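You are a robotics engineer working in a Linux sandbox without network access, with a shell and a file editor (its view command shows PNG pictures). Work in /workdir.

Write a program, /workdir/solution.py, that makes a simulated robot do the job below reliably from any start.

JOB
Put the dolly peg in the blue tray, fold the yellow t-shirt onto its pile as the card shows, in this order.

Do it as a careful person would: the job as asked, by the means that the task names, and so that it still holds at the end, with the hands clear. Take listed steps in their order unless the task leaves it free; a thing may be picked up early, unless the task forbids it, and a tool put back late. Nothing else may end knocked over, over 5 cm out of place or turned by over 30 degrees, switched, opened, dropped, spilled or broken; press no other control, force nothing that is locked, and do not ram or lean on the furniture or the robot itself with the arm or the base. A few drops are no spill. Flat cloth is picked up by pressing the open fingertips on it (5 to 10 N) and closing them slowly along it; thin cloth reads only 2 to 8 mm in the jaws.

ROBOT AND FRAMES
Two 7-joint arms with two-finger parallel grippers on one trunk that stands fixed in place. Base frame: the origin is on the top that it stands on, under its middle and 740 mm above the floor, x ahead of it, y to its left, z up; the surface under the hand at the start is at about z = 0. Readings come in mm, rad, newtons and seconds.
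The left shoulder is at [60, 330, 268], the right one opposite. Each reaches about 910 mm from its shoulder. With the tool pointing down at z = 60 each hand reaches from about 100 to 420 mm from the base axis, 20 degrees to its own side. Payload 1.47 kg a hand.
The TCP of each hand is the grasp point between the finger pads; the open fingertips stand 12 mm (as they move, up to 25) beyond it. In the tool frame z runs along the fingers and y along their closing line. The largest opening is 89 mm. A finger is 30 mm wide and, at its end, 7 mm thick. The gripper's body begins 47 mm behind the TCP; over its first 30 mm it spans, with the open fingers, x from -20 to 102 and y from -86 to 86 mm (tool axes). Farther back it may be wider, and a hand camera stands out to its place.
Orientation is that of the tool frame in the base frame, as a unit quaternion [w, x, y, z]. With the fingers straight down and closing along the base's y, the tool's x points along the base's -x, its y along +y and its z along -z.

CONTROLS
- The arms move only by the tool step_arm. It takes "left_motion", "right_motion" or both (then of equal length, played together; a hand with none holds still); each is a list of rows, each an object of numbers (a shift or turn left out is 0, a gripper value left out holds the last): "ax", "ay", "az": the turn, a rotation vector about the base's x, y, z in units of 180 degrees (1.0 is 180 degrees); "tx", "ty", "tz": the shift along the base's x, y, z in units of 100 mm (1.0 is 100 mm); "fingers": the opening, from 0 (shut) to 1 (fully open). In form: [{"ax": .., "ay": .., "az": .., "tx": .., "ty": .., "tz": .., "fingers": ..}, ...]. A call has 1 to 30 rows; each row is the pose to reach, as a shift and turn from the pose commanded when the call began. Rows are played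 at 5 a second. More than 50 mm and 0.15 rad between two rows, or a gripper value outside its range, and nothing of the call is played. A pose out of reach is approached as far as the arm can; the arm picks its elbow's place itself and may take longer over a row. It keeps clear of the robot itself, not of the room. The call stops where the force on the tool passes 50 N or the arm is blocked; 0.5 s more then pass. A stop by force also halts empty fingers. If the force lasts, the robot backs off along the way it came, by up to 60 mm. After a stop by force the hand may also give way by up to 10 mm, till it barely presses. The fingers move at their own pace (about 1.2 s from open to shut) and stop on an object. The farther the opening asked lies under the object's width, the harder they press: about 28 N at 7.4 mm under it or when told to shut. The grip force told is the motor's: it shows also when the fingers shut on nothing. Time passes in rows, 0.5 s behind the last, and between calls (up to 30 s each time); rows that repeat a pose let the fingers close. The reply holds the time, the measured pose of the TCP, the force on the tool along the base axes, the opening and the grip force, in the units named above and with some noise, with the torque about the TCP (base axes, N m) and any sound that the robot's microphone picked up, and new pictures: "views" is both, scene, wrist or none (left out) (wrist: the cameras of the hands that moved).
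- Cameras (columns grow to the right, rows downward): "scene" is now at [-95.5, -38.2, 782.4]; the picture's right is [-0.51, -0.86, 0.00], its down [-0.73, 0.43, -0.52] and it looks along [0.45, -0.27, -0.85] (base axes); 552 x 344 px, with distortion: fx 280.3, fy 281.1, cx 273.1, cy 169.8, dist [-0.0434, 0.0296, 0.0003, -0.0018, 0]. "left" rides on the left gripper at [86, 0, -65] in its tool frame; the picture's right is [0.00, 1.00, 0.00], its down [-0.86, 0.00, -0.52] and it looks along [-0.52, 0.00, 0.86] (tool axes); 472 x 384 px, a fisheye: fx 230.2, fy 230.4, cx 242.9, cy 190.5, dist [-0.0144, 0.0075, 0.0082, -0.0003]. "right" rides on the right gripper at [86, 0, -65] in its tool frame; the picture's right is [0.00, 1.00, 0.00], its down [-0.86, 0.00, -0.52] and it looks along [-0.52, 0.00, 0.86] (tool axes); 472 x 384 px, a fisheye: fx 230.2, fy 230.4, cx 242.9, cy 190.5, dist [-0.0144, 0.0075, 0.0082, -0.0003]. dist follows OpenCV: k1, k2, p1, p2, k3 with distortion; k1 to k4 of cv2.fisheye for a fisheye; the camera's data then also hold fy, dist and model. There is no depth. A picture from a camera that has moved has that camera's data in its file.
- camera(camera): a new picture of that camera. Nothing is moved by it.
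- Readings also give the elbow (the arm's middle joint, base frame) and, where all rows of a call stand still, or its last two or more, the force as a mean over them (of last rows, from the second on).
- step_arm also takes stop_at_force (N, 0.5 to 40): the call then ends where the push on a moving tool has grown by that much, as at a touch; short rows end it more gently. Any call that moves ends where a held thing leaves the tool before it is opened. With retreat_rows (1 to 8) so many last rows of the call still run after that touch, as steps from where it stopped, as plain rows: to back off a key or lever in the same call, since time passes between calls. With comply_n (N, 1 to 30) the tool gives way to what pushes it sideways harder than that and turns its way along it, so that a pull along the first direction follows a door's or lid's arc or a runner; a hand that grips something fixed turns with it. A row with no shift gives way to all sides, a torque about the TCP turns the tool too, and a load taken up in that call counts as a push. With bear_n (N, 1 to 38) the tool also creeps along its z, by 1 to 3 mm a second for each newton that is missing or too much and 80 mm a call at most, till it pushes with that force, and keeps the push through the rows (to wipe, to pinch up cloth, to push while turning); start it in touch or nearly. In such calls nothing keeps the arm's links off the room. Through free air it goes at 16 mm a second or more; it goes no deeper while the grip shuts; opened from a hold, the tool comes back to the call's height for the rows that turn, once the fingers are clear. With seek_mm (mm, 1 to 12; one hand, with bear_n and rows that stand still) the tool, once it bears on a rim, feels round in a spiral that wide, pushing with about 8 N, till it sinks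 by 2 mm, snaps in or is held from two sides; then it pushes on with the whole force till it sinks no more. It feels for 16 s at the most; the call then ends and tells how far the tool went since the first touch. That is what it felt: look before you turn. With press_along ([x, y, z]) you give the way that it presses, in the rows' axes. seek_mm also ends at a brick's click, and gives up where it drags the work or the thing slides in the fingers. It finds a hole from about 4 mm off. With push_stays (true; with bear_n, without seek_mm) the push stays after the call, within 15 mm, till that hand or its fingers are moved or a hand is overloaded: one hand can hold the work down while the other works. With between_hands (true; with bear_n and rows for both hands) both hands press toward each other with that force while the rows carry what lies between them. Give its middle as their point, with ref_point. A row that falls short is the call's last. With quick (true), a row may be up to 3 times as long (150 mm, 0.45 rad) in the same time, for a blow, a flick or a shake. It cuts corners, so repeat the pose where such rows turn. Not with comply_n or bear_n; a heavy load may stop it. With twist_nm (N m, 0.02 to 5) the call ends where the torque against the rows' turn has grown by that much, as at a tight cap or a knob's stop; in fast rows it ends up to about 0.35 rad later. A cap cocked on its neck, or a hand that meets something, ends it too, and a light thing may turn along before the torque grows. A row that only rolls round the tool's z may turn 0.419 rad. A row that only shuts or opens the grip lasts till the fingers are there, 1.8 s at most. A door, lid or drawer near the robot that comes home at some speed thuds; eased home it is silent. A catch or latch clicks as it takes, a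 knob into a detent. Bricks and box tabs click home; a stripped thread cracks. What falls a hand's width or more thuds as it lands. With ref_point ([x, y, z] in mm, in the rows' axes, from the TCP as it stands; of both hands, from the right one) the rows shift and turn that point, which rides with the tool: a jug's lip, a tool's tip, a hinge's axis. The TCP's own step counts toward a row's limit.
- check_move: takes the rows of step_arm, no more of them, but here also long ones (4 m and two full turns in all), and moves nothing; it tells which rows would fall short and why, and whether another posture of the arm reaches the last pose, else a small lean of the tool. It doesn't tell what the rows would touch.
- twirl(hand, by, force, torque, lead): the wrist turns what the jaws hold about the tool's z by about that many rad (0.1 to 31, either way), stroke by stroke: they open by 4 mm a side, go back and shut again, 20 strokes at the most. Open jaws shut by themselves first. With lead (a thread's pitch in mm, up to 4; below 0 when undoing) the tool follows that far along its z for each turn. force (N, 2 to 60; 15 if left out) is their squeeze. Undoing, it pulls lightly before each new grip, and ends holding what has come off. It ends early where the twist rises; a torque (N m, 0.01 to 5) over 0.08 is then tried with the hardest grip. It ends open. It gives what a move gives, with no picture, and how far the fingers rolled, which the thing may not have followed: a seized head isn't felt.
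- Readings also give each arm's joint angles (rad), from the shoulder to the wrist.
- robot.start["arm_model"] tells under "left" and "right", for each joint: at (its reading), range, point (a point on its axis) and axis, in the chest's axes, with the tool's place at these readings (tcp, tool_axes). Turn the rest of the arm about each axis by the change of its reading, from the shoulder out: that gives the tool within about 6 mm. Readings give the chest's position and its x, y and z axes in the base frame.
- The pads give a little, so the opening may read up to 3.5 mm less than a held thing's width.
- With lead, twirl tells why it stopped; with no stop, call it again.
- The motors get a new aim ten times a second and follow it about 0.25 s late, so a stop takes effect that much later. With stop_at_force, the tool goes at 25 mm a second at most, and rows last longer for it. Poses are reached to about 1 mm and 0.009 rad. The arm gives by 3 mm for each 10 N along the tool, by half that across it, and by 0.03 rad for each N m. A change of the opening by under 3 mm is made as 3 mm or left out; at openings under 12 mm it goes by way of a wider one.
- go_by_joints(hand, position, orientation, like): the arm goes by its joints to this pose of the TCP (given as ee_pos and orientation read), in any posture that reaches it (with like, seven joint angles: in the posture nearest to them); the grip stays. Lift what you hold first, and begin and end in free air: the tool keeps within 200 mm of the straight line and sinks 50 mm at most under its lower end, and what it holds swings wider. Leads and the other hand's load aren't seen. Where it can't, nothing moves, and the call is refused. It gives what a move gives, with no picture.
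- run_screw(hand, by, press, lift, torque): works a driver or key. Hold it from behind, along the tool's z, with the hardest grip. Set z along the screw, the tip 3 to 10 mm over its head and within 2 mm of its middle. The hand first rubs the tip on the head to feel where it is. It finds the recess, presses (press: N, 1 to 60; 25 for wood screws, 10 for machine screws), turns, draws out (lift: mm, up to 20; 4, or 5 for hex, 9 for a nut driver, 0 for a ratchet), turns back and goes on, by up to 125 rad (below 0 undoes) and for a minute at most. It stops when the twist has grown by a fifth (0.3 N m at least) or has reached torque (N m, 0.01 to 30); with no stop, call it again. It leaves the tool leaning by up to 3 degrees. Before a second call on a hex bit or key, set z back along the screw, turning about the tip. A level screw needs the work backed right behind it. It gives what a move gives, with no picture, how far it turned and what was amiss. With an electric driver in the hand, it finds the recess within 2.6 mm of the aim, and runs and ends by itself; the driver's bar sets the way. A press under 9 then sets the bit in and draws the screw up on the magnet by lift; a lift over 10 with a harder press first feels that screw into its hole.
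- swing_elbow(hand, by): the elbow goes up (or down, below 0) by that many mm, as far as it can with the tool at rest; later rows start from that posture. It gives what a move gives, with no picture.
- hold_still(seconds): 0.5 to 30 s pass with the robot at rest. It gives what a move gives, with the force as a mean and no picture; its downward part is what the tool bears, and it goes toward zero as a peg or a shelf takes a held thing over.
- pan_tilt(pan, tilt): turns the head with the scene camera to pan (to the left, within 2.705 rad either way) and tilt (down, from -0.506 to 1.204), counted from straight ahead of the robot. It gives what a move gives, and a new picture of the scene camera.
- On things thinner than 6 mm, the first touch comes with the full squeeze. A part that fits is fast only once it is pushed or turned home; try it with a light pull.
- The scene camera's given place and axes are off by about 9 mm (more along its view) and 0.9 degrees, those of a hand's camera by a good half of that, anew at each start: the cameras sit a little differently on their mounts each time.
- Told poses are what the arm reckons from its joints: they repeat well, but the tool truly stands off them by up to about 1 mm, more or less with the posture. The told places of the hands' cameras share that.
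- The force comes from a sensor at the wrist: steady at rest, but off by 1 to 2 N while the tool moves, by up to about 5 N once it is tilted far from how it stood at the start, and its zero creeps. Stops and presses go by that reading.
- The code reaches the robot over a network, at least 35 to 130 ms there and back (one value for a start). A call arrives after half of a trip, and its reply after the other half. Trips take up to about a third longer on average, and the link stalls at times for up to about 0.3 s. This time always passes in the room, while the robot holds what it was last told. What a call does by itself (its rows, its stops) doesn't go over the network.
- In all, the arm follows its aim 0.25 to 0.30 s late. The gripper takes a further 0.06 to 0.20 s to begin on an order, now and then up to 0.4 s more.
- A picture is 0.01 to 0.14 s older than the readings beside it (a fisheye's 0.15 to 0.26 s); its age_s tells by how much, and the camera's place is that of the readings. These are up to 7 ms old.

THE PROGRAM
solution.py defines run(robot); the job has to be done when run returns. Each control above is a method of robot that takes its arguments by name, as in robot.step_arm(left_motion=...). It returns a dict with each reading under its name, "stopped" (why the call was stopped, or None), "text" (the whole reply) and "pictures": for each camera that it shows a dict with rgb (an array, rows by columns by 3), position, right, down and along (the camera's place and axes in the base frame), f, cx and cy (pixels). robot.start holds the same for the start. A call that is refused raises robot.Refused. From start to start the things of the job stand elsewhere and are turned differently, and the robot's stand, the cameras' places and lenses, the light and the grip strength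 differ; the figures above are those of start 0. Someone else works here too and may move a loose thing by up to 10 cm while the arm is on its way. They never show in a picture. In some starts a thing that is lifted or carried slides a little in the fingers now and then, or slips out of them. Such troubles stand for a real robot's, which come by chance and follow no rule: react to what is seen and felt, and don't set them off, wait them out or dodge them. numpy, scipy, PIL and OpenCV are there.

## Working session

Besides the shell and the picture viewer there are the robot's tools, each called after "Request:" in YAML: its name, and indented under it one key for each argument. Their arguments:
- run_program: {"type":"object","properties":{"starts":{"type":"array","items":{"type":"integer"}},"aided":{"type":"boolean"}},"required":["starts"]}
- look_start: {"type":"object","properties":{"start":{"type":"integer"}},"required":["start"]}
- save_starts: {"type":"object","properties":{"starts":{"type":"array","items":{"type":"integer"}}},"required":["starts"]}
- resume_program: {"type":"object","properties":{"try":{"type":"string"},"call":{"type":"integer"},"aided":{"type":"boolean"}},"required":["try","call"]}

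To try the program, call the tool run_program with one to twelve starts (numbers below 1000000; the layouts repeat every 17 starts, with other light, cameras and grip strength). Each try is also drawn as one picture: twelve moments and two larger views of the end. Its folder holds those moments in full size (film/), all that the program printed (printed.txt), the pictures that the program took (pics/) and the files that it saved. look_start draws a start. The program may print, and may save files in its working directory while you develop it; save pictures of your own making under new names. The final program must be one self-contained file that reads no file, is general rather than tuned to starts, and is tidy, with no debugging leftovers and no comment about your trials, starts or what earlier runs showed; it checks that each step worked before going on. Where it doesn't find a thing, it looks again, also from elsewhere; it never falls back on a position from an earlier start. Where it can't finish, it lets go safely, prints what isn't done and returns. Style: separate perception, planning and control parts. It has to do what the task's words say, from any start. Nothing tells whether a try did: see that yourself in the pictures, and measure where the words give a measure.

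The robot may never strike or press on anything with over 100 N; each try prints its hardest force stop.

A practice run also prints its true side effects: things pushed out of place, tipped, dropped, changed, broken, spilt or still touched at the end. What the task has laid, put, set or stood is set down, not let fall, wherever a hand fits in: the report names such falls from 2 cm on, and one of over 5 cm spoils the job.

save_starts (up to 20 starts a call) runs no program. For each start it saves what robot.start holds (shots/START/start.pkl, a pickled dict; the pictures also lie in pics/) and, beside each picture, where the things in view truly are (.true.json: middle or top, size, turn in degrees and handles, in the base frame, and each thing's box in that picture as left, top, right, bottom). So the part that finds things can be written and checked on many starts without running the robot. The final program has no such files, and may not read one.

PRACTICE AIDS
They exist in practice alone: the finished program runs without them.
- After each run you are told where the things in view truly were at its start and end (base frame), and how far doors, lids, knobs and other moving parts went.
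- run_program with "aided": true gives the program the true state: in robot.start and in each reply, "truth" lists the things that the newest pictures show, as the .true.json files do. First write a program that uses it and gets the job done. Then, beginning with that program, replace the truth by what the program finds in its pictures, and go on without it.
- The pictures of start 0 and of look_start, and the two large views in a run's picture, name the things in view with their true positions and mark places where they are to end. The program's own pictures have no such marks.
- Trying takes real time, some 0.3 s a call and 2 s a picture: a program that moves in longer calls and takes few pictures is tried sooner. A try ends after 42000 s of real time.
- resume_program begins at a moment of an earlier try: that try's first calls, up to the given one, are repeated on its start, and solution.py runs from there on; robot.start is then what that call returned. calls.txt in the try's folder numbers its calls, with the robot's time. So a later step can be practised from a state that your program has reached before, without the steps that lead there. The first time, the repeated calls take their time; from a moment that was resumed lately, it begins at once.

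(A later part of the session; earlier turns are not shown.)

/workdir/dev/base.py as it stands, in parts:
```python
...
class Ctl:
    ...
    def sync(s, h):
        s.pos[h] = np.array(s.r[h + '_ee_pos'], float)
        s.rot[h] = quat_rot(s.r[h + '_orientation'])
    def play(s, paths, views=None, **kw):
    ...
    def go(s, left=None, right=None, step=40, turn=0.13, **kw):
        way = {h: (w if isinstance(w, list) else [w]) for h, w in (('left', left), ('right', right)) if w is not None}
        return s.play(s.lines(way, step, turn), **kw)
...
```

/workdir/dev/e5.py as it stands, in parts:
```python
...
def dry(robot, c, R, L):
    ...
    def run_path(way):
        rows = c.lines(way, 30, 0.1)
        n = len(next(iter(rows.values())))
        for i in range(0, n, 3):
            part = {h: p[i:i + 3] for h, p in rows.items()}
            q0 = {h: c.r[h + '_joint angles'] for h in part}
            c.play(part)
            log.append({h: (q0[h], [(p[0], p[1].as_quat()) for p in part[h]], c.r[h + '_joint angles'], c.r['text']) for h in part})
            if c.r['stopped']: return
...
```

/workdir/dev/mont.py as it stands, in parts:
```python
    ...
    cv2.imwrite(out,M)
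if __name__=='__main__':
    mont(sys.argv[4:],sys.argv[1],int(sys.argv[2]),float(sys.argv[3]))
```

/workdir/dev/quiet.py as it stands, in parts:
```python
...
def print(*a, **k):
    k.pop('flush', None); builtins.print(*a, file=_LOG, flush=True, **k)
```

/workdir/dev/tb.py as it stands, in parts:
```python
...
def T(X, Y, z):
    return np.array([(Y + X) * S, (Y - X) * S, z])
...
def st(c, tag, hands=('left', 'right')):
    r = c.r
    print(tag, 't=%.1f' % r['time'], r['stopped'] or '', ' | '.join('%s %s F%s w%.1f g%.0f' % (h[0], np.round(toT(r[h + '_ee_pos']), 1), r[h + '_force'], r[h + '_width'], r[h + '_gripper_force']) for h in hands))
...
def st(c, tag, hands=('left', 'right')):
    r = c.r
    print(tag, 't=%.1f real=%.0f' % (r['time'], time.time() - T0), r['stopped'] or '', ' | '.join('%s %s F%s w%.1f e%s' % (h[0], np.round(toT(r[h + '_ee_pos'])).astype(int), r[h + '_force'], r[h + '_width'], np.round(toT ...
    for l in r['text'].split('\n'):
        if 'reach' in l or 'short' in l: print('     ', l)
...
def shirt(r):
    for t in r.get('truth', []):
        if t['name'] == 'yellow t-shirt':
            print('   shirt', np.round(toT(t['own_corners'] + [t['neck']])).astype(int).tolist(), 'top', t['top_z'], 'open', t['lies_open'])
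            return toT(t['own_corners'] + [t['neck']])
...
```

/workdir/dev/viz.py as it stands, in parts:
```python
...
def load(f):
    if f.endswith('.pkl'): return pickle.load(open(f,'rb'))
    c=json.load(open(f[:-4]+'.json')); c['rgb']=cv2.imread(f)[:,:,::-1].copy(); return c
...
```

View /workdir/dev/m1.png

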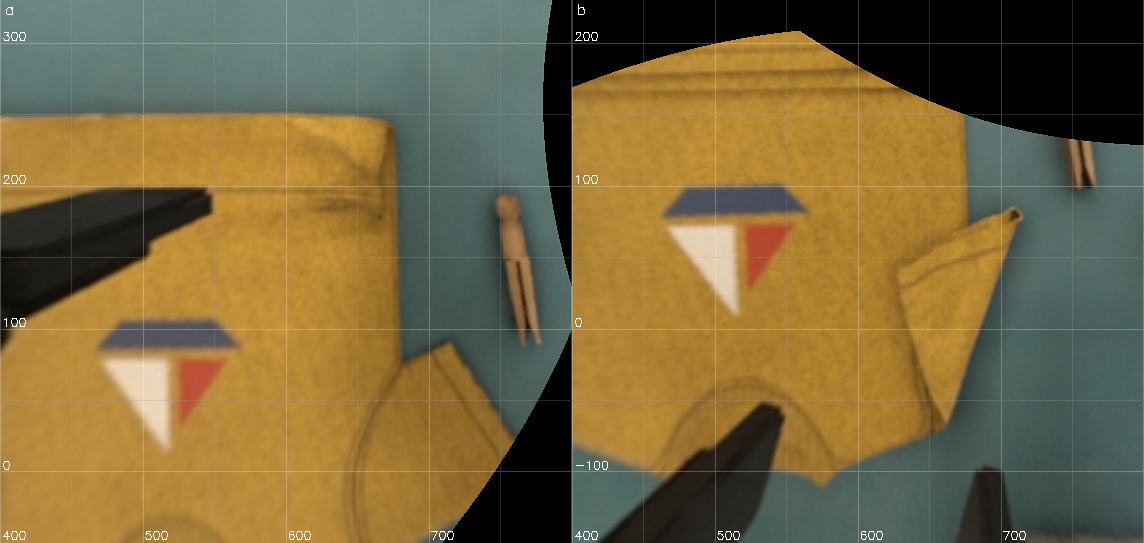

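```bash
mkdir -p /workdir/src; cd /workdir/src; cat > a_head.py <<'E'
"""Put the dolly peg in the blue tray, then fold the yellow t-shirt onto its pile.

All places are in the bench frame (mm): x runs along the bench from the tray toward the pile,
y toward the bench's free edge, z up from its top. Angles are in degrees about z.
"""
import math
from dataclasses import dataclass, replace

import cv2
import numpy as np
from scipy.spatial.transform import Rotation

BENCH = Rotation.from_euler('z', -45, degrees=True)   # turns bench axes into base axes
UP = np.array([0.0, 0.0, 1.0])
HANDS = ('left', 'right')


class Trouble(Exception):
    """A step could not be done."""


def heading(angle):
    return np.array([math.cos(math.radians(angle)), math.sin(math.radians(angle)), 0.0])


def bearing(vector):
    return math.degrees(math.atan2(vector[1], vector[0]))


def nearest_turn(angle, near, period=360):
    """The angle, plus whole periods, that is closest to `near`."""
    return near + (angle - near + period / 2) % period - period / 2


def to_bench(vector):
    return BENCH.inv().apply(np.asarray(vector, float))


def tool_frame(reading, hand):
    """Place and rotation of a hand's TCP in the bench frame."""
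    w, x, y, z = reading[hand + '_orientation']
    return to_bench(reading[hand + '_ee_pos']), BENCH.inv() * Rotation.from_quat([x, y, z, w])


@dataclass(frozen=True)
class Frame:
    """Axes on the bench top: `along` at the given angle, `across` to the left of it."""
    origin: np.ndarray
    angle: float

    @property
    def along(self):
        return heading(self.angle)

    @property
    def across(self):
        return heading(self.angle + 90)

    def point(self, along, across=0.0, z=0.0):
        return self.origin * [1, 1, 0] + along * self.along + across * self.across + z * UP

    def local(self, points):
        """(along, across) coordinates of bench points."""
        offset = np.asarray(points)[..., :2] - self.origin[:2]
        return np.stack([offset @ self.along[:2], offset @ self.across[:2]], -1)
E
cat > d_control.py <<'E'


# ================================================================ control

FINGER_REACH = 24      # the nearly shut fingertips stand this far beyond the TCP
FULL_GAP = 89
WRIST_REACH = 632      # farthest that the wrist is sent from the shoulder


class Arm:
    """Kinematics of one arm, in the bench frame."""

    def __init__(self, start, hand):
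        model, chest = start['arm_model'][hand], np.array(start['chest position'])
        self.rest = np.array(model['at'])
        self.limits = np.array(model['range'])
        self.points = to_bench(np.array(model['point']) + chest)
        self.axes = to_bench(model['axis'])
        self.tcp = to_bench(np.array(model['tcp']) + chest)
        self.tool = BENCH.inv() * Rotation.from_matrix(np.array(model['tool_axes']).T)
        self.shoulder = np.append(self.points[0, :2], chest[2])

    def forward(self, joints):
        """TCP, tool rotation and the joints' points and axes at these joint angles."""
        turns = Rotation.from_rotvec(self.axes * (joints - self.rest)[:, None]).as_matrix()
        turn, shift, points, axes = np.eye(3), np.zeros(3), [], []
        for point, axis, own in zip(self.points, self.axes, turns):
            points.append(turn @ point + shift)
            axes.append(turn @ axis)
            shift = shift + turn @ (point - own @ point)
            turn = turn @ own
        return turn @ self.tcp + shift, Rotation.from_matrix(turn) * self.tool, np.array(points), np.array(axes)

    def posture(self, tcp, rotation, swivel):
        """Joint angles for a tool frame, with the elbow up and the upper arm rolled by `swivel`."""
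        joints = np.array([0.0, 0.2, swivel, 2.0, 0.0, 0.9, 0.0])
        here = bearing(self.forward(joints)[0] - self.shoulder)
        joints[0] = math.radians(nearest_turn(bearing(tcp - self.shoulder) - here, 0))
        left_over = (self.forward(joints)[1].inv() * rotation).as_rotvec()[2]
        joints[6] = np.clip(left_over, *self.limits[6])
        free = np.arange(7) != 2
        for _ in range(25):
            place, turn, points, axes = self.forward(joints)
            error = np.r_[(tcp - place) / 300, (rotation * turn.inv()).as_rotvec()]
            jacobian = np.vstack([np.cross(axes, place - points).T / 300, axes.T])[:, free]
            change = np.linalg.solve(jacobian.T @ jacobian + 1e-3 * np.eye(6), jacobian.T @ error)
            joints[free] += change / max(1.0, np.abs(change).max() / 0.4)
            if np.abs(change).max() < 1e-3:
                break
        joints[6] = nearest_turn(joints[6], 0, 2 * math.pi)
        return np.clip(joints, *self.limits.T)

    def frame(self, pose):
        """TCP and rotation for a pose, leaned outward as far as the reach demands."""
        upright = Rotation.from_euler('yz', [180, pose.yaw], degrees=True)
        wanted = Rotation.from_rotvec(np.radians(np.cross(pose.lean, UP))) * upright
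        outward = np.cross(heading(bearing(pose.tip - self.shoulder)), UP)
        for extra in range(70):
            rotation = Rotation.from_rotvec(math.radians(extra) * outward) * wanted
            x, y, z = rotation.as_matrix().T
            tcp = pose.tip - FINGER_REACH * z + UP * (15 * abs(x[2]) + 7 * abs(y[2]))
            wrist = tcp - 247 * z - self.shoulder
            radial = wrist - z * (wrist @ z)
            if np.linalg.norm(wrist - 76 * radial / np.linalg.norm(radial)) < WRIST_REACH:
                break
        return tcp, rotation


class Rig:
    """Moves the hands and takes pictures."""

    def __init__(self, robot):
        self.robot = robot
        self.reading = robot.start
        self.arms = {hand: Arm(robot.start, hand) for hand in HANDS}
        self.poses = {}

    def width(self, hand):
        return self.reading[hand + '_width']

    def tip(self, hand):
        tcp, rotation = tool_frame(self.reading, hand)
        return tcp + rotation.apply([0, 0, FINGER_REACH])

    def _call(self, control, **arguments):
        try:
            self.reading = control(**arguments)
        except self.robot.Refused as refusal:
            raise Trouble(f'a move was refused ({refusal})')
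        if self.reading['stopped']:
            raise Trouble(f'a move was stopped ({self.reading["stopped"]})')

    def _play(self, tracks, **options):
        """Plays, for each hand, a list of (tcp, rotation, gap), 30 rows to a call."""
        for first in range(0, len(next(iter(tracks.values()))), 30):
            for hand, track in tracks.items():
                here, turned = tool_frame(self.reading, hand)
                rows = []
                for tcp, rotation, gap in track[first:first + 30]:
                    shift = BENCH.apply(tcp - here) / 100
                    turn = BENCH.apply((rotation * turned.inv()).as_rotvec()) / math.pi
                    row = dict(zip(('tx', 'ty', 'tz', 'ax', 'ay', 'az'), map(float, (*shift, *turn))))
                    if gap is not None:
                        row['fingers'] = float(gap) / FULL_GAP
                    rows.append(row)
                options[hand + '_motion'] = rows
            self._call(self.robot.step_arm, **options)

    def move(self, paths, step=40.0):
        """Takes the hands together through their lists of poses, `step` mm to a row at most."""
        frames = {hand: [tool_frame(self.reading, hand)] + [self.arms[hand].frame(pose) for pose in path]
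                  for hand, path in paths.items()}
        tracks = {hand: [] for hand in paths}
        for leg in range(len(next(iter(paths.values())))):
            changes = {hand: (frame[leg + 1][0] - frame[leg][0], (frame[leg + 1][1] * frame[leg][1].inv()).as_rotvec())
                       for hand, frame in frames.items()}
            rows = max(math.ceil(max(np.linalg.norm(shift) / step, np.linalg.norm(turn) / 0.13, 1))
                       for shift, turn in changes.values())
            for hand, (shift, turn) in changes.items():
                tcp, rotation = frames[hand][leg]
                tracks[hand] += [(tcp + shift * part, Rotation.from_rotvec(turn * part) * rotation, paths[hand][leg].gap)
                                 for part in np.arange(1, rows + 1) / rows]
        self._play(tracks)
        self.poses.update({hand: path[-1] for hand, path in paths.items()})

    def travel(self, hand, pose, swivel=0.0):
        """Takes an empty hand through free air to a pose, in a posture with the elbow up."""
        tcp, rotation = self.arms[hand].frame(pose)
        x, y, z, w = (BENCH * rotation).as_quat().tolist()
        self._call(self.robot.go_by_joints, hand=hand, position=BENCH.apply(tcp).tolist(), orientation=[w, x, y, z],
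                   like=self.arms[hand].posture(tcp, rotation, swivel).tolist())
        self.poses[hand] = pose

    def set_gaps(self, gaps):
        self._play({hand: [(*tool_frame(self.reading, hand), gap)] for hand, gap in gaps.items()})

    def pinch(self, poses, force=7.0):
        """Presses the open fingertips on the cloth and shuts them along it."""
        self.move({hand: [pose.moved(45 * UP), pose.moved(5 * UP)] for hand, pose in poses.items()}, step=45)
        tracks = {}
        for hand, pose in poses.items():
            gaps = [pose.gap] * 5 + [gap for gap in (0.8 * pose.gap, 0.6 * pose.gap)] + [0]
            tracks[hand] = [(*tool_frame(self.reading, hand), gap) for gap in gaps]
        self._play(tracks, bear_n=force, press_along=[0, 0, -1])
E
cat > c_plan.py <<'E'


# ================================================================ planning

LEVEL = np.zeros(3)


@dataclass(frozen=True)
class Pose:
    """A hand's pose. The hand's camera sits on the side opposite to `yaw`; the jaws close across it."""
    tip: np.ndarray             # the fingertips' lowest point
    yaw: float
    lean: np.ndarray = None     # where the fingers point off the vertical, as a vector in degrees
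    gap: float = None           # opening of the jaws; None keeps it

    def __post_init__(self):
        object.__setattr__(self, 'tip', np.array(self.tip, float))
        object.__setattr__(self, 'lean', LEVEL if self.lean is None else self.lean)

    def moved(self, shift, **changes):
        return replace(self, tip=self.tip + shift, **changes)
E
cat > ../dev/mock.py <<'E'
"""kinematic stand-in for the robot"""
import numpy as np, math, pickle
from scipy.spatial.transform import Rotation
def seg_dist(a,b,c,d):
    t=np.linspace(0,1,12)[:,None];P=a+(b-a)*t;Q=c+(d-c)*t
    return np.linalg.norm(P[:,None]-Q[None],axis=2).min()
class Mock:
    class Refused(Exception): pass
    def __init__(s,G,n,verbose=True):
        s.G=G;s.start=pickle.load(open(f'/workdir/shots/{n}/start.pkl','rb'));s.v=verbose
        s.A={h:G['Arm'](s.start,h) for h in('left','right')}
        s.q={h:np.array(s.start[h+'_joint angles']) for h in s.A};s.t=0;s.w={h:88.8 for h in s.A};s.tag='';s.stats={}
    def read(s):
        B=s.G['BENCH'];r=dict(stopped=None,text='',time=s.t,pictures={})
        for h,A in s.A.items():
            p,R,P,_=A.forward(s.q[h]);x=(B*R).as_quat()
            r[h+'_ee_pos']=B.apply(p);r[h+'_orientation']=[x[3],*x[:3]];r[h+'_joint angles']=s.q[h].copy();r[h+'_width']=s.w[h];r[h+'_force']=[0,0,0];r[h+'_elbow']=B.apply(P[3])
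        return r
    def ik(s,h,p,R,q):
        A=s.A[h];q=q.copy()
        for k in range(12):
            p0,R0,P,Ax=A.forward(q);e=np.r_[(p-p0)/300,(R*R0.inv()).as_rotvec()]
            if np.abs(e).max()<3e-4:break
            J=np.vstack([np.cross(Ax,p0-P).T/300,Ax.T]);dq=J.T@np.linalg.solve(J@J.T+1e-4*np.eye(6),e)
            q=np.clip(q+dq/max(1,np.abs(dq).max()/.2),*A.limits.T)
        return q,np.abs(e).max()*300
    def body(s,h):
        p,R,P,Ax=s.A[h].forward(s.q[h]);x,y,z=R.as_matrix().T
        w5=P[4]+Ax[4]*((P[5]-P[4])@Ax[4])
        el=P[3]-Ax[3]*((P[3]-s.A[h].shoulder)@Ax[3])
        return dict(fore=(el,w5,50),wrist=(w5,p-247*z,50),hand=(p-247*z,p-70*z,45),cam=(p+80*x-65*z,p+80*x-90*z,28),jaw=(p-55*z+45*y,p-55*z-45*y,20),up=(s.A[h].shoulder,el,55))
    def note(s,err):
        b={h:s.body(h) for h in s.A};o={}
        o['gap']=min(seg_dist(u[0],u[1],v[0],v[1])-u[2]-v[2] for u in b['left'].values() for v in b['right'].values())
        o['elbY']=b['right']['fore'][0][1]
        o['col']=min(seg_dist(b[h][k][0],b[h][k][1],s.A[g].shoulder*[1,1,0],s.A[g].shoulder)-b[h][k][2]-65 for h in b for g in b for k in('hand','cam','jaw'))
        card=1e3
        for k,(a,c,r) in b['right'].items():
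            for t in np.linspace(0,1,6):
                p=a+(c-a)*t;zc=np.clip(p[2],0,265);Xc=max(p[0],480);foot=np.interp(Xc,[480,646,716,1100],[-140,-100,-87,-114])
                card=min(card,np.linalg.norm([p[0]-Xc,max(0,p[1]-(foot-96*zc/265))*.94,p[2]-zc])-r)
        o['card']=card
        for h in s.A:
            m=np.minimum(s.q[h]-s.A[h].limits[:,0],s.A[h].limits[:,1]-s.q[h]);o[h[0]+'lim']=100*m.min()
            o[h[0]+'lean']=-math.degrees(math.acos(min(1,-s.A[h].forward(s.q[h])[1].apply([0,0,1.])[2])))
        o['err']=-err
        d=s.stats.setdefault(s.tag,{})
        for k,v in o.items(): d[k]=min(d.get(k,1e9),v)
        d['t']=s.t
    def step_arm(s,**a):
        B=s.G['BENCH'];hs=[h for h in s.A if h+'_motion' in a];f={h:s.A[h].forward(s.q[h])[:2] for h in hs};last={h:(np.zeros(3),Rotation.identity()) for h in hs}
        for i in range(len(a[hs[0]+'_motion'])):
            err=0
            for h in hs:
                r=a[h+'_motion'][i];d=B.inv().apply([r['tx'],r['ty'],r['tz']])*100;R=Rotation.from_rotvec(B.inv().apply([r['ax'],r['ay'],r['az']])*math.pi)
                assert np.linalg.norm(d-last[h][0])<=50 and (R*last[h][1].inv()).magnitude()<=.15
                last[h]=(d,R);s.q[h],e=s.ik(h,f[h][0]+d,R*f[h][1],s.q[h]);err=max(err,e)
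                if 'fingers' in r: assert 0<=r['fingers']<=1; s.w[h]=max(4,r['fingers']*89)
            s.t+=.2;s.note(err)
        s.t+=.6;return s.read()
    def go_by_joints(s,hand,position,orientation,like):
        B=s.G['BENCH'];R=B.inv()*Rotation.from_quat([*orientation[1:],orientation[0]])
        q,e=s.ik(hand,B.inv().apply(position),R,np.array(like));q0=s.q[hand]
        for t in np.linspace(0,1,8)[1:]: s.q[hand]=q0+(q-q0)*t;s.note(e)
        s.t+=2.5;return s.read()
    def hold_still(s,seconds): s.t+=seconds;return s.read()
    def camera(s,camera): return s.read()
    def report(s):
        for k,d in s.stats.items(): print('%-10s'%k,' '.join('%s=%.0f'%x for x in d.items()))
def source(*files):
    G={'__name__':'sol'}
    import sys,types
    m=types.ModuleType('sol');sys.modules['sol']=m
    for f in files: exec(compile(open('/workdir/src/'+f).read(),f,'exec'),m.__dict__)
    return m.__dict__
E
```

```text
(no output)
```

```bash
cd /workdir/src; cat >> c_plan.py <<'E'


@dataclass
class Stroke:
    """One handling of the cloth: for each hand where it pinches, the legs of its way, and how it lets go."""
    grips: dict
    legs: list
    release: dict


def edge_grip(edge, outward, gather, yaw, lean=None):
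    """One finger just outside the cloth's edge, the other `gather` mm inside it."""
    gap = gather + 6
    return Pose(edge * [1, 1, 0] + outward * (6 - gap / 2) + UP, yaw, lean, gap)


def sweep_off(pose, forward, gap=16, length=45):
    """Opens a little and slides on, so that the pinched edge drops flat behind the fingers."""
    steps = ((1, 0), (2, 0), (4, 0), (0.35 * length, 0), (0.7 * length, 0), (length, 2), (length + 5, 25), (length + 5, 70))
    return [pose.moved(forward * ahead + UP * up, gap=gap) for ahead, up in steps]


def plan_turn_over(shirt, goal, half):
    """Lifts the shirt by one fold line and lays it face down on `goal`, which also brings that side in."""
    frame = shirt.frame
    span = shirt.shoulder - 36
    grips = {'left': Pose(frame.point(12, half + 18, 4), frame.angle + 270, gap=34),
             'right': Pose(frame.point(shirt.shoulder - 18, half + 12, 4), frame.angle + 360, 8 * frame.along, gap=30)}

    def both(left, angle, extra=0.0, tilt=0.0):
        right = left + span * heading(angle) - extra * heading(angle + 90)
        return Pose(left, angle + 270), Pose(right, angle + 360, tilt * heading(angle + 90))

    start, end = grips['left'].tip, goal.point(12, 22 - half)
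    peeled = start - 110 * frame.across - 35 * frame.along + 196 * UP
    hanging = end + 380 * goal.across + 335 * UP
    swung = (peeled + hanging) / 2 * [1, 1, 0] + 30 * goal.across + 340 * UP
    lift = [both(start - 15 * frame.across + 36 * UP, frame.angle)]
    turn = [both(peeled, frame.angle + 10), both(swung, (frame.angle + 10 + goal.angle) / 2), both(hanging, goal.angle - 2)]
    lay = [both(end + ahead * goal.across + height * UP, goal.angle, extra, tilt)
           for ahead, height, extra, tilt in ((280, 205, 0, 0), (110, 75, 8, 10), (30, 30, 14, 18), (0, 14, 16, 18))]
    legs = [dict(zip(HANDS, map(list, zip(*leg)))) for leg in (lift, turn, lay)]
    left, right = lay[-1]
    return Stroke(grips, legs, {'left': sweep_off(left, 0 * UP, 30), 'right': sweep_off(right, -goal.across, 30, 15)})


def plan_side(shirt, width):
    """Folds the far side over, by its hem corner and its sleeve tip, to leave a strip of this width."""
    frame = shirt.frame
    grips, arcs = {}, {}
    for hand, edge, gather, height in (('left', shirt.hem_corner + 15 * frame.along, 16, 16),
                                       ('right', shirt.sleeve_tip - 5 * frame.along, 20, 22)):
        grip = grips[hand] = edge_grip(edge, frame.across, gather, frame.angle + 180)
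        radius = frame.local(edge)[1] - width - 11
        arcs[hand] = [grip.moved(-frame.across * radius * (1 - math.cos(part * math.pi))
                                 + UP * (0.75 * radius * math.sin(part * math.pi) + height * part),
                                 lean=20 * part * frame.across, gap=None)
                      for part in (0.14, 0.3, 0.5, 0.7, 0.86, 1.0)]
    legs = [{hand: arc[:2] for hand, arc in arcs.items()}, {hand: arc[2:] for hand, arc in arcs.items()}]
    return Stroke(grips, legs, {hand: sweep_off(arc[-1], -frame.across) for hand, arc in arcs.items()})


HEM = dict(skew0=25, skew1=-5, ll=12, rl=5, inside=False)


def hem_pose(strip, hand, ahead, height, part):
    side = 1 if hand == 'left' else -1
    tip = strip.frame.point(ahead, side * (strip.width / 2 - 17), height)
    if hand == 'left':
        return Pose(tip, strip.frame.angle + 270, -HEM['ll'] * strip.frame.across)
    return Pose(tip, strip.frame.angle + (270 if HEM['inside'] else 90 + HEM['skew0'] + (HEM['skew1'] - HEM['skew0']) * part), HEM['rl'] * strip.frame.across)


def plan_hem_lift(strip):
    """Raises the hem by its corners, which draws the collar end back within reach of both hands."""
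    grips = {hand: replace(hem_pose(strip, hand, 9, 1, 0), gap=30) for hand in HANDS}
    legs = [{hand: [hem_pose(strip, hand, ahead, height, 0) for ahead, height in leg] for hand in HANDS}
            for leg in (((12, 40),), ((22, 110), (35, 170)))]
    return Stroke(grips, legs, {})


def plan_hem_lay(strip, collar, length):
    """Lays the raised hem toward the collar end, now at `collar`, to leave a packet of this length."""
    fold = collar - length
    reach = strip.length - length - 16
    way = [(max(fold, 60), 0.88 * reach, 0.2), (fold + 0.5 * reach, 0.6 * reach, 0.6), (fold + 0.85 * reach, 55, 0.9), (fold + reach, 30, 1)]
    leg = {hand: [hem_pose(strip, hand, *point) for point in way] for hand in HANDS}
    return Stroke({}, [leg], {hand: sweep_off(path[-1], strip.frame.along, 18, 40) for hand, path in leg.items()})


def plan_carry(packet, pile):
    """Lifts the packet by its folded edge and lays it on the pile, collar end first."""
    frame = packet.frame
    grip = edge_grip(frame.point(0), -frame.along, 34, frame.angle + 90)
    drop = packet.length - 25
    lift = [Pose(frame.point(ahead, 0, height), grip.yaw) for ahead, height in ((20, 40),)]
    hang = [Pose(frame.point(ahead, 0, height), grip.yaw + turn) for ahead, height, turn in ((90, 150, 0), (150, drop + 70, 15))]
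    yaw = nearest_turn(pile.frame.angle - 90, 180)

    def over_pile(past_collar, height):
        return Pose(pile.frame.point(pile.length - past_collar, 0, pile.top + height), yaw)

    hang.append(over_pile(-45, drop + 25))
    lay = [over_pile(*point) for point in ((-45, drop - 25), (0, drop - 30), (drop - 60, 40), (pile.length - 22, 16))]
    legs = [{'right': leg} for leg in (lift, hang, lay)]
    return Stroke({'right': grip}, legs, {'right': sweep_off(lay[-1], -pile.frame.along, 30, 35)})
E
cat > ../dev/t.py <<'E'
from mock import *
from types import SimpleNamespace as NS
import sys
globals().update(source('a_head.py','c_plan.py','d_control.py'))
def do(r,st,sw={}):
    for h,g in st.grips.items(): r.travel(h,g.moved(110*UP),sw.get(h,0))
    if st.grips: r.pinch(st.grips)
    for l in st.legs: r.move(l)
    if st.release: r.move(st.release)
def V(*a): return np.array(a,float)
for cx,XH,pl in ((450,290,(892,133,243)),(500,345,(969,94,298)),(500,320,(912,59,265))):
    m=Mock(globals(),0);r=Rig(m);print(cx,XH,pl)
    m.tag='park';r.travel('left',Pose((200,480,250),180));r.travel('right',Pose((475,165,320),270))
    sh=NS(frame=Frame(V(cx,315,0),-90),shoulder=411);goal=Frame(V(XH,172,0),-15)
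    m.tag='A';do(r,plan_turn_over(sh,goal,90))
    m.tag='B';do(r,plan_side(NS(frame=Frame(goal.point(0,-90),-15),hem_corner=goal.point(0,166),sleeve_tip=goal.point(335,253)),180))
    strip=NS(frame=goal,width=180,length=430)
    r.travel('left',Pose((200,480,250),180));r.travel('right',Pose((475,165,320),270))
    for v,sw in ((dict(skew0=25,skew1=-5,ll=12,rl=5,inside=False),0),(dict(),.5),(dict(skew0=15),.7),(dict(inside=True,ll=25,rl=8),0)):
        HEM.update(v);m.tag='tmp';r.travel('left',Pose((200,480,250),180));r.travel('right',Pose((475,165,320),270))
        m.tag='C%s%s'%(list(v.values()),sw);do(r,plan_hem_lift(strip),{'right':sw});do(r,plan_hem_lay(strip,320,218))
    for sw in (0,.4,.8):
        m.tag='tmp';r.travel('left',Pose((200,480,250),180));r.travel('right',Pose((475,165,320),270))
        m.tag='D%s'%sw;do(r,plan_carry(NS(frame=Frame(goal.point(102),-15),length=218),NS(frame=Frame(V(*pl[:2],0)-108*heading(pl[2]),pl[2]),length=216,top=40)),{'right':sw})
    m.report()
E
cd ../dev; python3 t.py
```

```text
450 290 (892, 133, 243)
park       gap=253 elbY=-207 col=231 card=90 llim=98 llean=-0 rlim=55 rlean=-2 err=-0 t=2
A          gap=-14 elbY=-264 col=161 card=24 llim=91 llean=-11 rlim=0 rlean=-21 err=-31 t=24
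B          gap=145 elbY=-225 col=143 card=44 llim=108 llean=-20 rlim=0 rlean=-23 err=-0 t=42
tmp        gap=95 elbY=-256 col=227 card=79 llim=106 llean=-38 rlim=51 rlean=-23 err=-0 t=171
C[25, -5, 12, 5, False]0 gap=21 elbY=-351 col=106 card=59 llim=85 llean=-35 rlim=3 rlean=-5 err=-0 t=64
C[]0.5     gap=9 elbY=-329 col=106 card=59 llim=85 llean=-35 rlim=21 rlean=-5 err=-0 t=85
C[15]0.7   gap=10 elbY=-316 col=101 card=59 llim=85 llean=-35 rlim=22 rlean=-7 err=-0 t=105
C[True, 25, 8]0 gap=19 elbY=-368 col=144 card=105 llim=82 llean=-45 rlim=15 rlean=-8 err=-0 t=126
D0         gap=264 elbY=-229 col=184 card=104 llim=112 llean=-0 rlim=1 rlean=-23 err=-0 t=147
D0.4       gap=257 elbY=-206 col=184 card=96 llim=112 llean=-0 rlim=0 rlean=-23 err=-10 t=168
D0.8       gap=248 elbY=-207 col=184 card=84 llim=112 llean=-0 rlim=0 rlean=-23 err=-29 t=188
500 345 (969, 94, 298)
park       gap=253 elbY=-207 col=231 card=90 llim=98 llean=-0 rlim=55 rlean=-2 err=-0 t=2
A          gap=-6 elbY=-229 col=191 card=13 llim=87 llean=-22 rlim=0 rlean=-28 err=-3 t=24
B          gap=136 elbY=-207 col=149 card=31 llim=112 llean=-20 rlim=5 rlean=-20 err=-0 t=42
tmp        gap=58 elbY=-207 col=279 card=67 llim=89 llean=-62 rlim=73 rlean=-11 err=-0 t=176
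C[25, -5, 12, 5, False]0 gap=20 elbY=-329 col=121 card=46 llim=46 llean=-68 rlim=21 rlean=-5 err=-0 t=65
C[]0.5     gap=15 elbY=-295 col=121 card=46 llim=46 llean=-68 rlim=22 rlean=-5 err=-0 t=86
C[15]0.7   gap=18 elbY=-275 col=116 card=46 llim=46 llean=-68 rlim=24 rlean=-7 err=-0 t=107
C[True, 25, 8]0 gap=22 elbY=-344 col=149 card=93 llim=50 llean=-68 rlim=17 rlean=-8 err=-0 t=128
D0         gap=274 elbY=-204 col=209 card=77 llim=112 llean=-0 rlim=15 rlean=-26 err=-0 t=150
D0.4       gap=270 elbY=-203 col=209 card=67 llim=112 llean=-0 rlim=6 rlean=-26 err=-0 t=173
D0.8       gap=265 elbY=-203 col=209 card=56 llim=112 llean=-0 rlim=0 rlean=-26 err=-11 t=195
500 320 (912, 59, 265)
park       gap=253 elbY=-207 col=231 card=90 llim=98 llean=-0 rlim=55 rlean=-2 err=-0 t=2
A          gap=-6 elbY=-229 col=187 card=17 llim=87 llean=-22 rlim=0 rlean=-24 err=-6 t=24
B          gap=141 elbY=-207 col=145 card=36 llim=112 llean=-20 rlim=0 rlean=-22 err=-0 t=42
tmp        gap=83 elbY=-219 col=255 card=73 llim=103 llean=-49 rlim=64 rlean=-11 err=-0 t=172
C[25, -5, 12, 5, False]0 gap=20 elbY=-339 col=114 card=52 llim=77 llean=-47 rlim=16 rlean=-5 err=-0 t=64
C[]0.5     gap=12 elbY=-312 col=114 card=52 llim=77 llean=-47 rlim=21 rlean=-5 err=-0 t=85
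C[15]0.7   gap=14 elbY=-295 col=109 card=52 llim=77 llean=-47 rlim=23 rlean=-7 err=-0 t=106
C[True, 25, 8]0 gap=21 elbY=-355 col=145 card=99 llim=71 llean=-58 rlim=15 rlean=-8 err=-0 t=126
D0         gap=269 elbY=-210 col=196 card=38 llim=112 llean=-0 rlim=9 rlean=-11 err=-0 t=148
D0.4       gap=265 elbY=-204 col=196 card=38 llim=112 llean=-0 rlim=2 rlean=-11 err=-0 t=169
D0.8       gap=258 elbY=-205 col=196 card=38 llim=112 llean=-0 rlim=0 rlean=-11 err=-19 t=191
```

```bash
cd /workdir/dev; python3 - <<'E'
import re
s=open('mock.py').read()
s=s.replace("        d['t']=s.t\n","        d['t']=s.t\n        s.trace.append((s.tag,s.t,{h:(s.A[h].forward(s.q[h])[0].round(),s.q[h].round(2)) for h in s.A},o))\n").replace("s.stats={}","s.stats={};s.trace=[]")
s=s.replace("def source","""    def dump(s,tag,every=3,hands=('right',)):
        for t in [t for t in s.trace if t[0]==tag][::every]:
            print('%.1f'%t[1],*[(' '.join('%4.0f'%v for v in t[2][h][0])+' |'+' '.join('%5.2f'%v for v in t[2][h][1])) for h in hands],'gap %.0f elb %.0f card %.0f err %.0f'%(t[3]['gap'],t[3]['elbY'],t[3]['card'],t[3]['err']))
def source""")
open('mock.py','w').write(s)
s=open('t.py').read()
s=s.replace("    m.report()","    m.dump('A',4,('left','right'));m.dump('B',4);m.dump('D0',4);m.dump('D0.4',5);break")
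open('t2.py','w').write(s)
E
python3 t2.py
```

```text
450 290 (892, 133, 243)
5.0  261  476  273 | 0.37  0.04  0.00  1.87 -0.00  1.20 -0.42  475  165  344 | 0.28 -0.24  0.00  1.96  0.00  1.42 -0.51 gap 215 elb -207 card 154 err -0
5.0  481  387  205 | 0.62  0.66  0.00  1.21 -0.00  1.13 -0.16  475  165  344 | 0.28 -0.24  0.00  1.96  0.00  1.42 -0.51 gap 62 elb -207 card 154 err -0
7.5  553  303  140 | 0.75  0.98  0.00  0.87 -0.00  1.10 -0.04  526  105  284 | 0.11 -0.29  0.00  2.17 -0.04  1.28 -0.65 gap 36 elb -217 card 154 err -0
7.5  553  303  140 | 0.75  0.98  0.00  0.87 -0.00  1.10 -0.04  559  -39  168 |-0.23 -0.39  0.00  2.60 -0.13  0.99 -0.93 gap 164 elb -224 card 121 err -0
10.6  554  303   35 | 0.75  1.15 -0.00  0.86 -0.00  0.98 -0.04  552  -75   35 |-0.35 -0.09  0.01  2.80 -0.26  0.51 -0.89 gap 194 elb -179 card 45 err -0
12.0  554  303   35 | 0.75  1.15 -0.00  0.86 -0.00  0.98 -0.04  552  -75   35 |-0.35 -0.09  0.01  2.80 -0.26  0.51 -0.89 gap 194 elb -179 card 45 err 0
12.8  554  303   35 | 0.75  1.15 -0.00  0.86 -0.00  0.98 -0.04  552  -75   35 |-0.35 -0.09  0.01  2.80 -0.26  0.51 -0.89 gap 194 elb -179 card 45 err 0
14.8  503  317  129 | 0.73  0.86 -0.01  1.07  0.01  1.15  0.01  531  -56  128 |-0.27 -0.49 -0.03  2.81 -0.02  0.82 -1.14 gap 201 elb -237 card 90 err -0
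15.6  445  350  242 | 0.70  0.61 -0.05  1.16  0.03  1.36  0.11  534   -8  241 |-0.18 -0.54  0.01  2.50  0.01  1.18 -1.21 gap 196 elb -251 card 154 err -0
16.4  431  397  312 | 0.66  0.56 -0.11  1.05  0.07  1.48  0.30  615   86  311 |-0.12 -0.14  0.02  1.95  0.00  1.33 -1.42 gap 190 elb -184 card 154 err -0
17.2  414  439  364 | 0.62  0.58 -0.17  0.88  0.10  1.62  0.53  686  190  364 |-0.08  0.25  0.05  1.35 -0.02  1.48 -1.64 gap 197 elb -109 card 148 err -0
18.0  389  464  360 | 0.60  0.56 -0.24  0.91  0.12  1.67  0.82  726  321  362 |-0.01  0.53  0.12  1.04 -0.08  1.27 -1.87 gap 187 elb -51 card 141 err -0
19.4  367  412  281 | 0.74  0.35 -0.24  1.45  0.08  1.35  1.00  725  308  282 |-0.04  0.61  0.14  1.08 -0.08  1.31 -1.99 gap 197 elb -42 card 138 err -0
20.2  342  319  186 | 0.88  0.26 -0.19  1.85  0.06  1.04  1.19  703  218  186 |-0.15  0.41  0.14  1.64 -0.03  1.04 -2.10 gap 202 elb -88 card 141 err -0
21.0  312  209   99 | 1.02  0.29 -0.11  2.06  0.05  0.79  1.41  672  101  100 |-0.32  0.18  0.15  2.26  0.16  0.57 -2.41 gap 203 elb -138 card 147 err -0
21.8  284  103   38 | 1.18  0.41 -0.05  2.10  0.03  0.63  1.64  640  -16   39 |-0.68  0.12  0.31  2.60  0.75  0.31 -3.05 gap 187 elb -166 card 38 err -31
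23.2  284  103   38 | 1.18  0.41 -0.05  2.10  0.03  0.63  1.64  639  -22   39 |-1.07  0.13  0.69  2.62  0.64  0.28 -3.05 gap 188 elb -181 card 32 err -13
24.0  284  103   85 | 1.18  0.31 -0.05  2.08  0.02  0.75  1.64  635  -36   86 |-1.24 -0.10  0.80  2.63  0.73  0.51 -3.05 gap 181 elb -159 card 37 err -27
24.8  635  -36  109 |-1.14 -0.18  0.69  2.62  0.70  0.60 -3.05 gap 192 elb -155 card 44 err -0
24.8  635  -36  109 |-1.14 -0.18  0.69  2.62  0.70  0.60 -3.05 gap 271 elb -155 card 44 err -0
27.3  673   92  158 |-0.78  0.07  0.50  2.24  0.50  0.75 -1.85 gap 223 elb -166 card 151 err -0
27.3  685  280  146 |-0.05  0.58  0.10  1.49  0.10  1.06  0.57 gap 197 elb -50 card 138 err -0
30.4  672  324   30 | 0.13  0.85  0.00  1.37  0.00  0.92  1.18 gap 164 elb 11 card 139 err -0
31.8  672  324   30 | 0.13  0.85  0.00  1.37  0.00  0.92  1.18 gap 164 elb 11 card 139 err 0
32.6  672  324   30 | 0.13  0.85  0.00  1.37  0.00  0.92  1.18 gap 164 elb 11 card 139 err 0
34.0  656  261  124 | 0.05  0.44  0.02  1.78  0.05  0.82  1.09 gap 170 elb -62 card 145 err -0
35.4  624  144  145 |-0.06  0.05  0.01  2.29  0.18  0.64  0.86 gap 167 elb -146 card 154 err -0
36.2  596   38   93 |-0.10 -0.11 -0.10  2.68  0.50  0.39  0.40 gap 166 elb -184 card 114 err -0
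37.6  591   21   48 |-0.03  0.01 -0.15  2.70  0.97  0.27 -0.05 gap 150 elb -159 card 80 err -0
38.4  580  -21   50 |-0.09 -0.08 -0.20  2.80  0.92  0.29 -0.11 gap 145 elb -181 card 44 err -0
39.6  579  -26  118 |-0.25 -0.36 -0.14  2.82  0.47  0.51  0.27 gap 190 elb -225 card 62 err -0
39.6  579  -26  118 |-0.25 -0.36 -0.14  2.82  0.47  0.51  0.27 gap 432 elb -225 card 62 err -0
42.1  569   57  179 |-0.10 -0.33 -0.10  2.57  0.34  0.77  0.05 gap 447 elb -223 card 154 err -0
42.1  497  154  309 | 0.20 -0.26 -0.02  2.08  0.07  1.29 -0.40 gap 290 elb -211 card 154 err -0
131.4  468  170  313 | 0.30 -0.24  0.00  2.05  0.00  1.33 -0.00 gap 273 elb -207 card 154 err -0
131.4  427  162  191 | 0.38 -0.24  0.00  2.41  0.00  0.98  2.03 gap 277 elb -209 card 154 err -0
134.3  402  142   70 | 0.42 -0.07 -0.00  2.65  0.00  0.57  3.04 gap 282 elb -162 card 154 err -0
135.7  402  142   30 | 0.42  0.06  0.00  2.66  0.00  0.42  3.04 gap 287 elb -126 card 154 err 0
136.5  402  142   30 | 0.42  0.06  0.00  2.66  0.00  0.42  3.04 gap 287 elb -126 card 154 err 0
138.5  442  131  119 | 0.37 -0.18 -0.06  2.58 -0.02  0.74  2.94 gap 306 elb -194 card 154 err -0
139.3  504  115  230 | 0.32 -0.30 -0.16  2.34 -0.05  1.10  2.68 gap 356 elb -227 card 154 err -0
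140.1  598   82  286 | 0.29 -0.20 -0.34  2.08 -0.07  1.26  2.09 gap 436 elb -208 card 154 err -0
140.9  726   33  284 | 0.19  0.10 -0.54  1.78  0.05  1.28  1.26 gap 514 elb -145 card 145 err -0
142.3  823   -3  257 |-0.01  0.40 -0.56  1.49  0.22  1.31  0.67 gap 507 elb -102 card 125 err -0
143.1  855   60  203 |-0.03  0.63 -0.50  1.32  0.30  1.26  0.72 gap 495 elb -67 card 130 err -0
143.9  902  155  105 |-0.10  1.05 -0.41  0.86  0.38  1.24  0.84 gap 475 elb -31 card 104 err -0
145.3  927  208   83 |-0.06  1.12 -0.40  0.85  0.42  0.98  0.87 gap 461 elb -16 card 106 err -0
146.1  940  236   85 |-0.03  1.14 -0.39  0.87  0.44  0.83  0.87 gap 454 elb -10 card 108 err -0
152.3  464  172  314 | 0.24 -0.24  0.06  2.05  0.02  1.33 -0.02 gap 269 elb -206 card 154 err -0
152.3  411  155  163 | 0.06 -0.26  0.34  2.49  0.12  0.89  2.44 gap 277 elb -200 card 154 err -0
156.2  402  142   30 |-0.00  0.06  0.41  2.66 -0.06  0.42  3.05 gap 287 elb -129 card 154 err 0
157.2  402  142   30 |-0.00  0.06  0.41  2.66 -0.06  0.42  3.05 gap 287 elb -129 card 154 err 0
159.4  442  131  119 |-0.06 -0.20  0.37  2.58  0.11  0.75  2.85 gap 306 elb -183 card 154 err -0
160.4  519  111  259 |-0.12 -0.30  0.20  2.25  0.06  1.18  2.47 gap 367 elb -206 card 154 err -0
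161.4  662   58  285 |-0.19 -0.06 -0.02  1.95 -0.00  1.26  1.66 gap 496 elb -173 card 154 err -0
162.4  823   -3  282 |-0.36  0.36 -0.12  1.43  0.04  1.36  0.78 gap 539 elb -135 card 135 err -0
164.0  855   60  203 |-0.31  0.58 -0.09  1.32  0.05  1.23  0.85 gap 531 elb -103 card 121 err -0
165.0  914  181   94 |-0.23  1.04 -0.06  0.89  0.06  1.07  0.97 gap 493 elb -47 card 97 err -0
166.6  931  217   83 |-0.20  1.09 -0.06  0.87  0.06  0.90  1.00 gap 484 elb -37 card 98 err -0
167.6  941  240  153 |-0.18  1.01 -0.06  0.86  0.07  0.87  1.02 gap 479 elb -37 card 103 err -0
```

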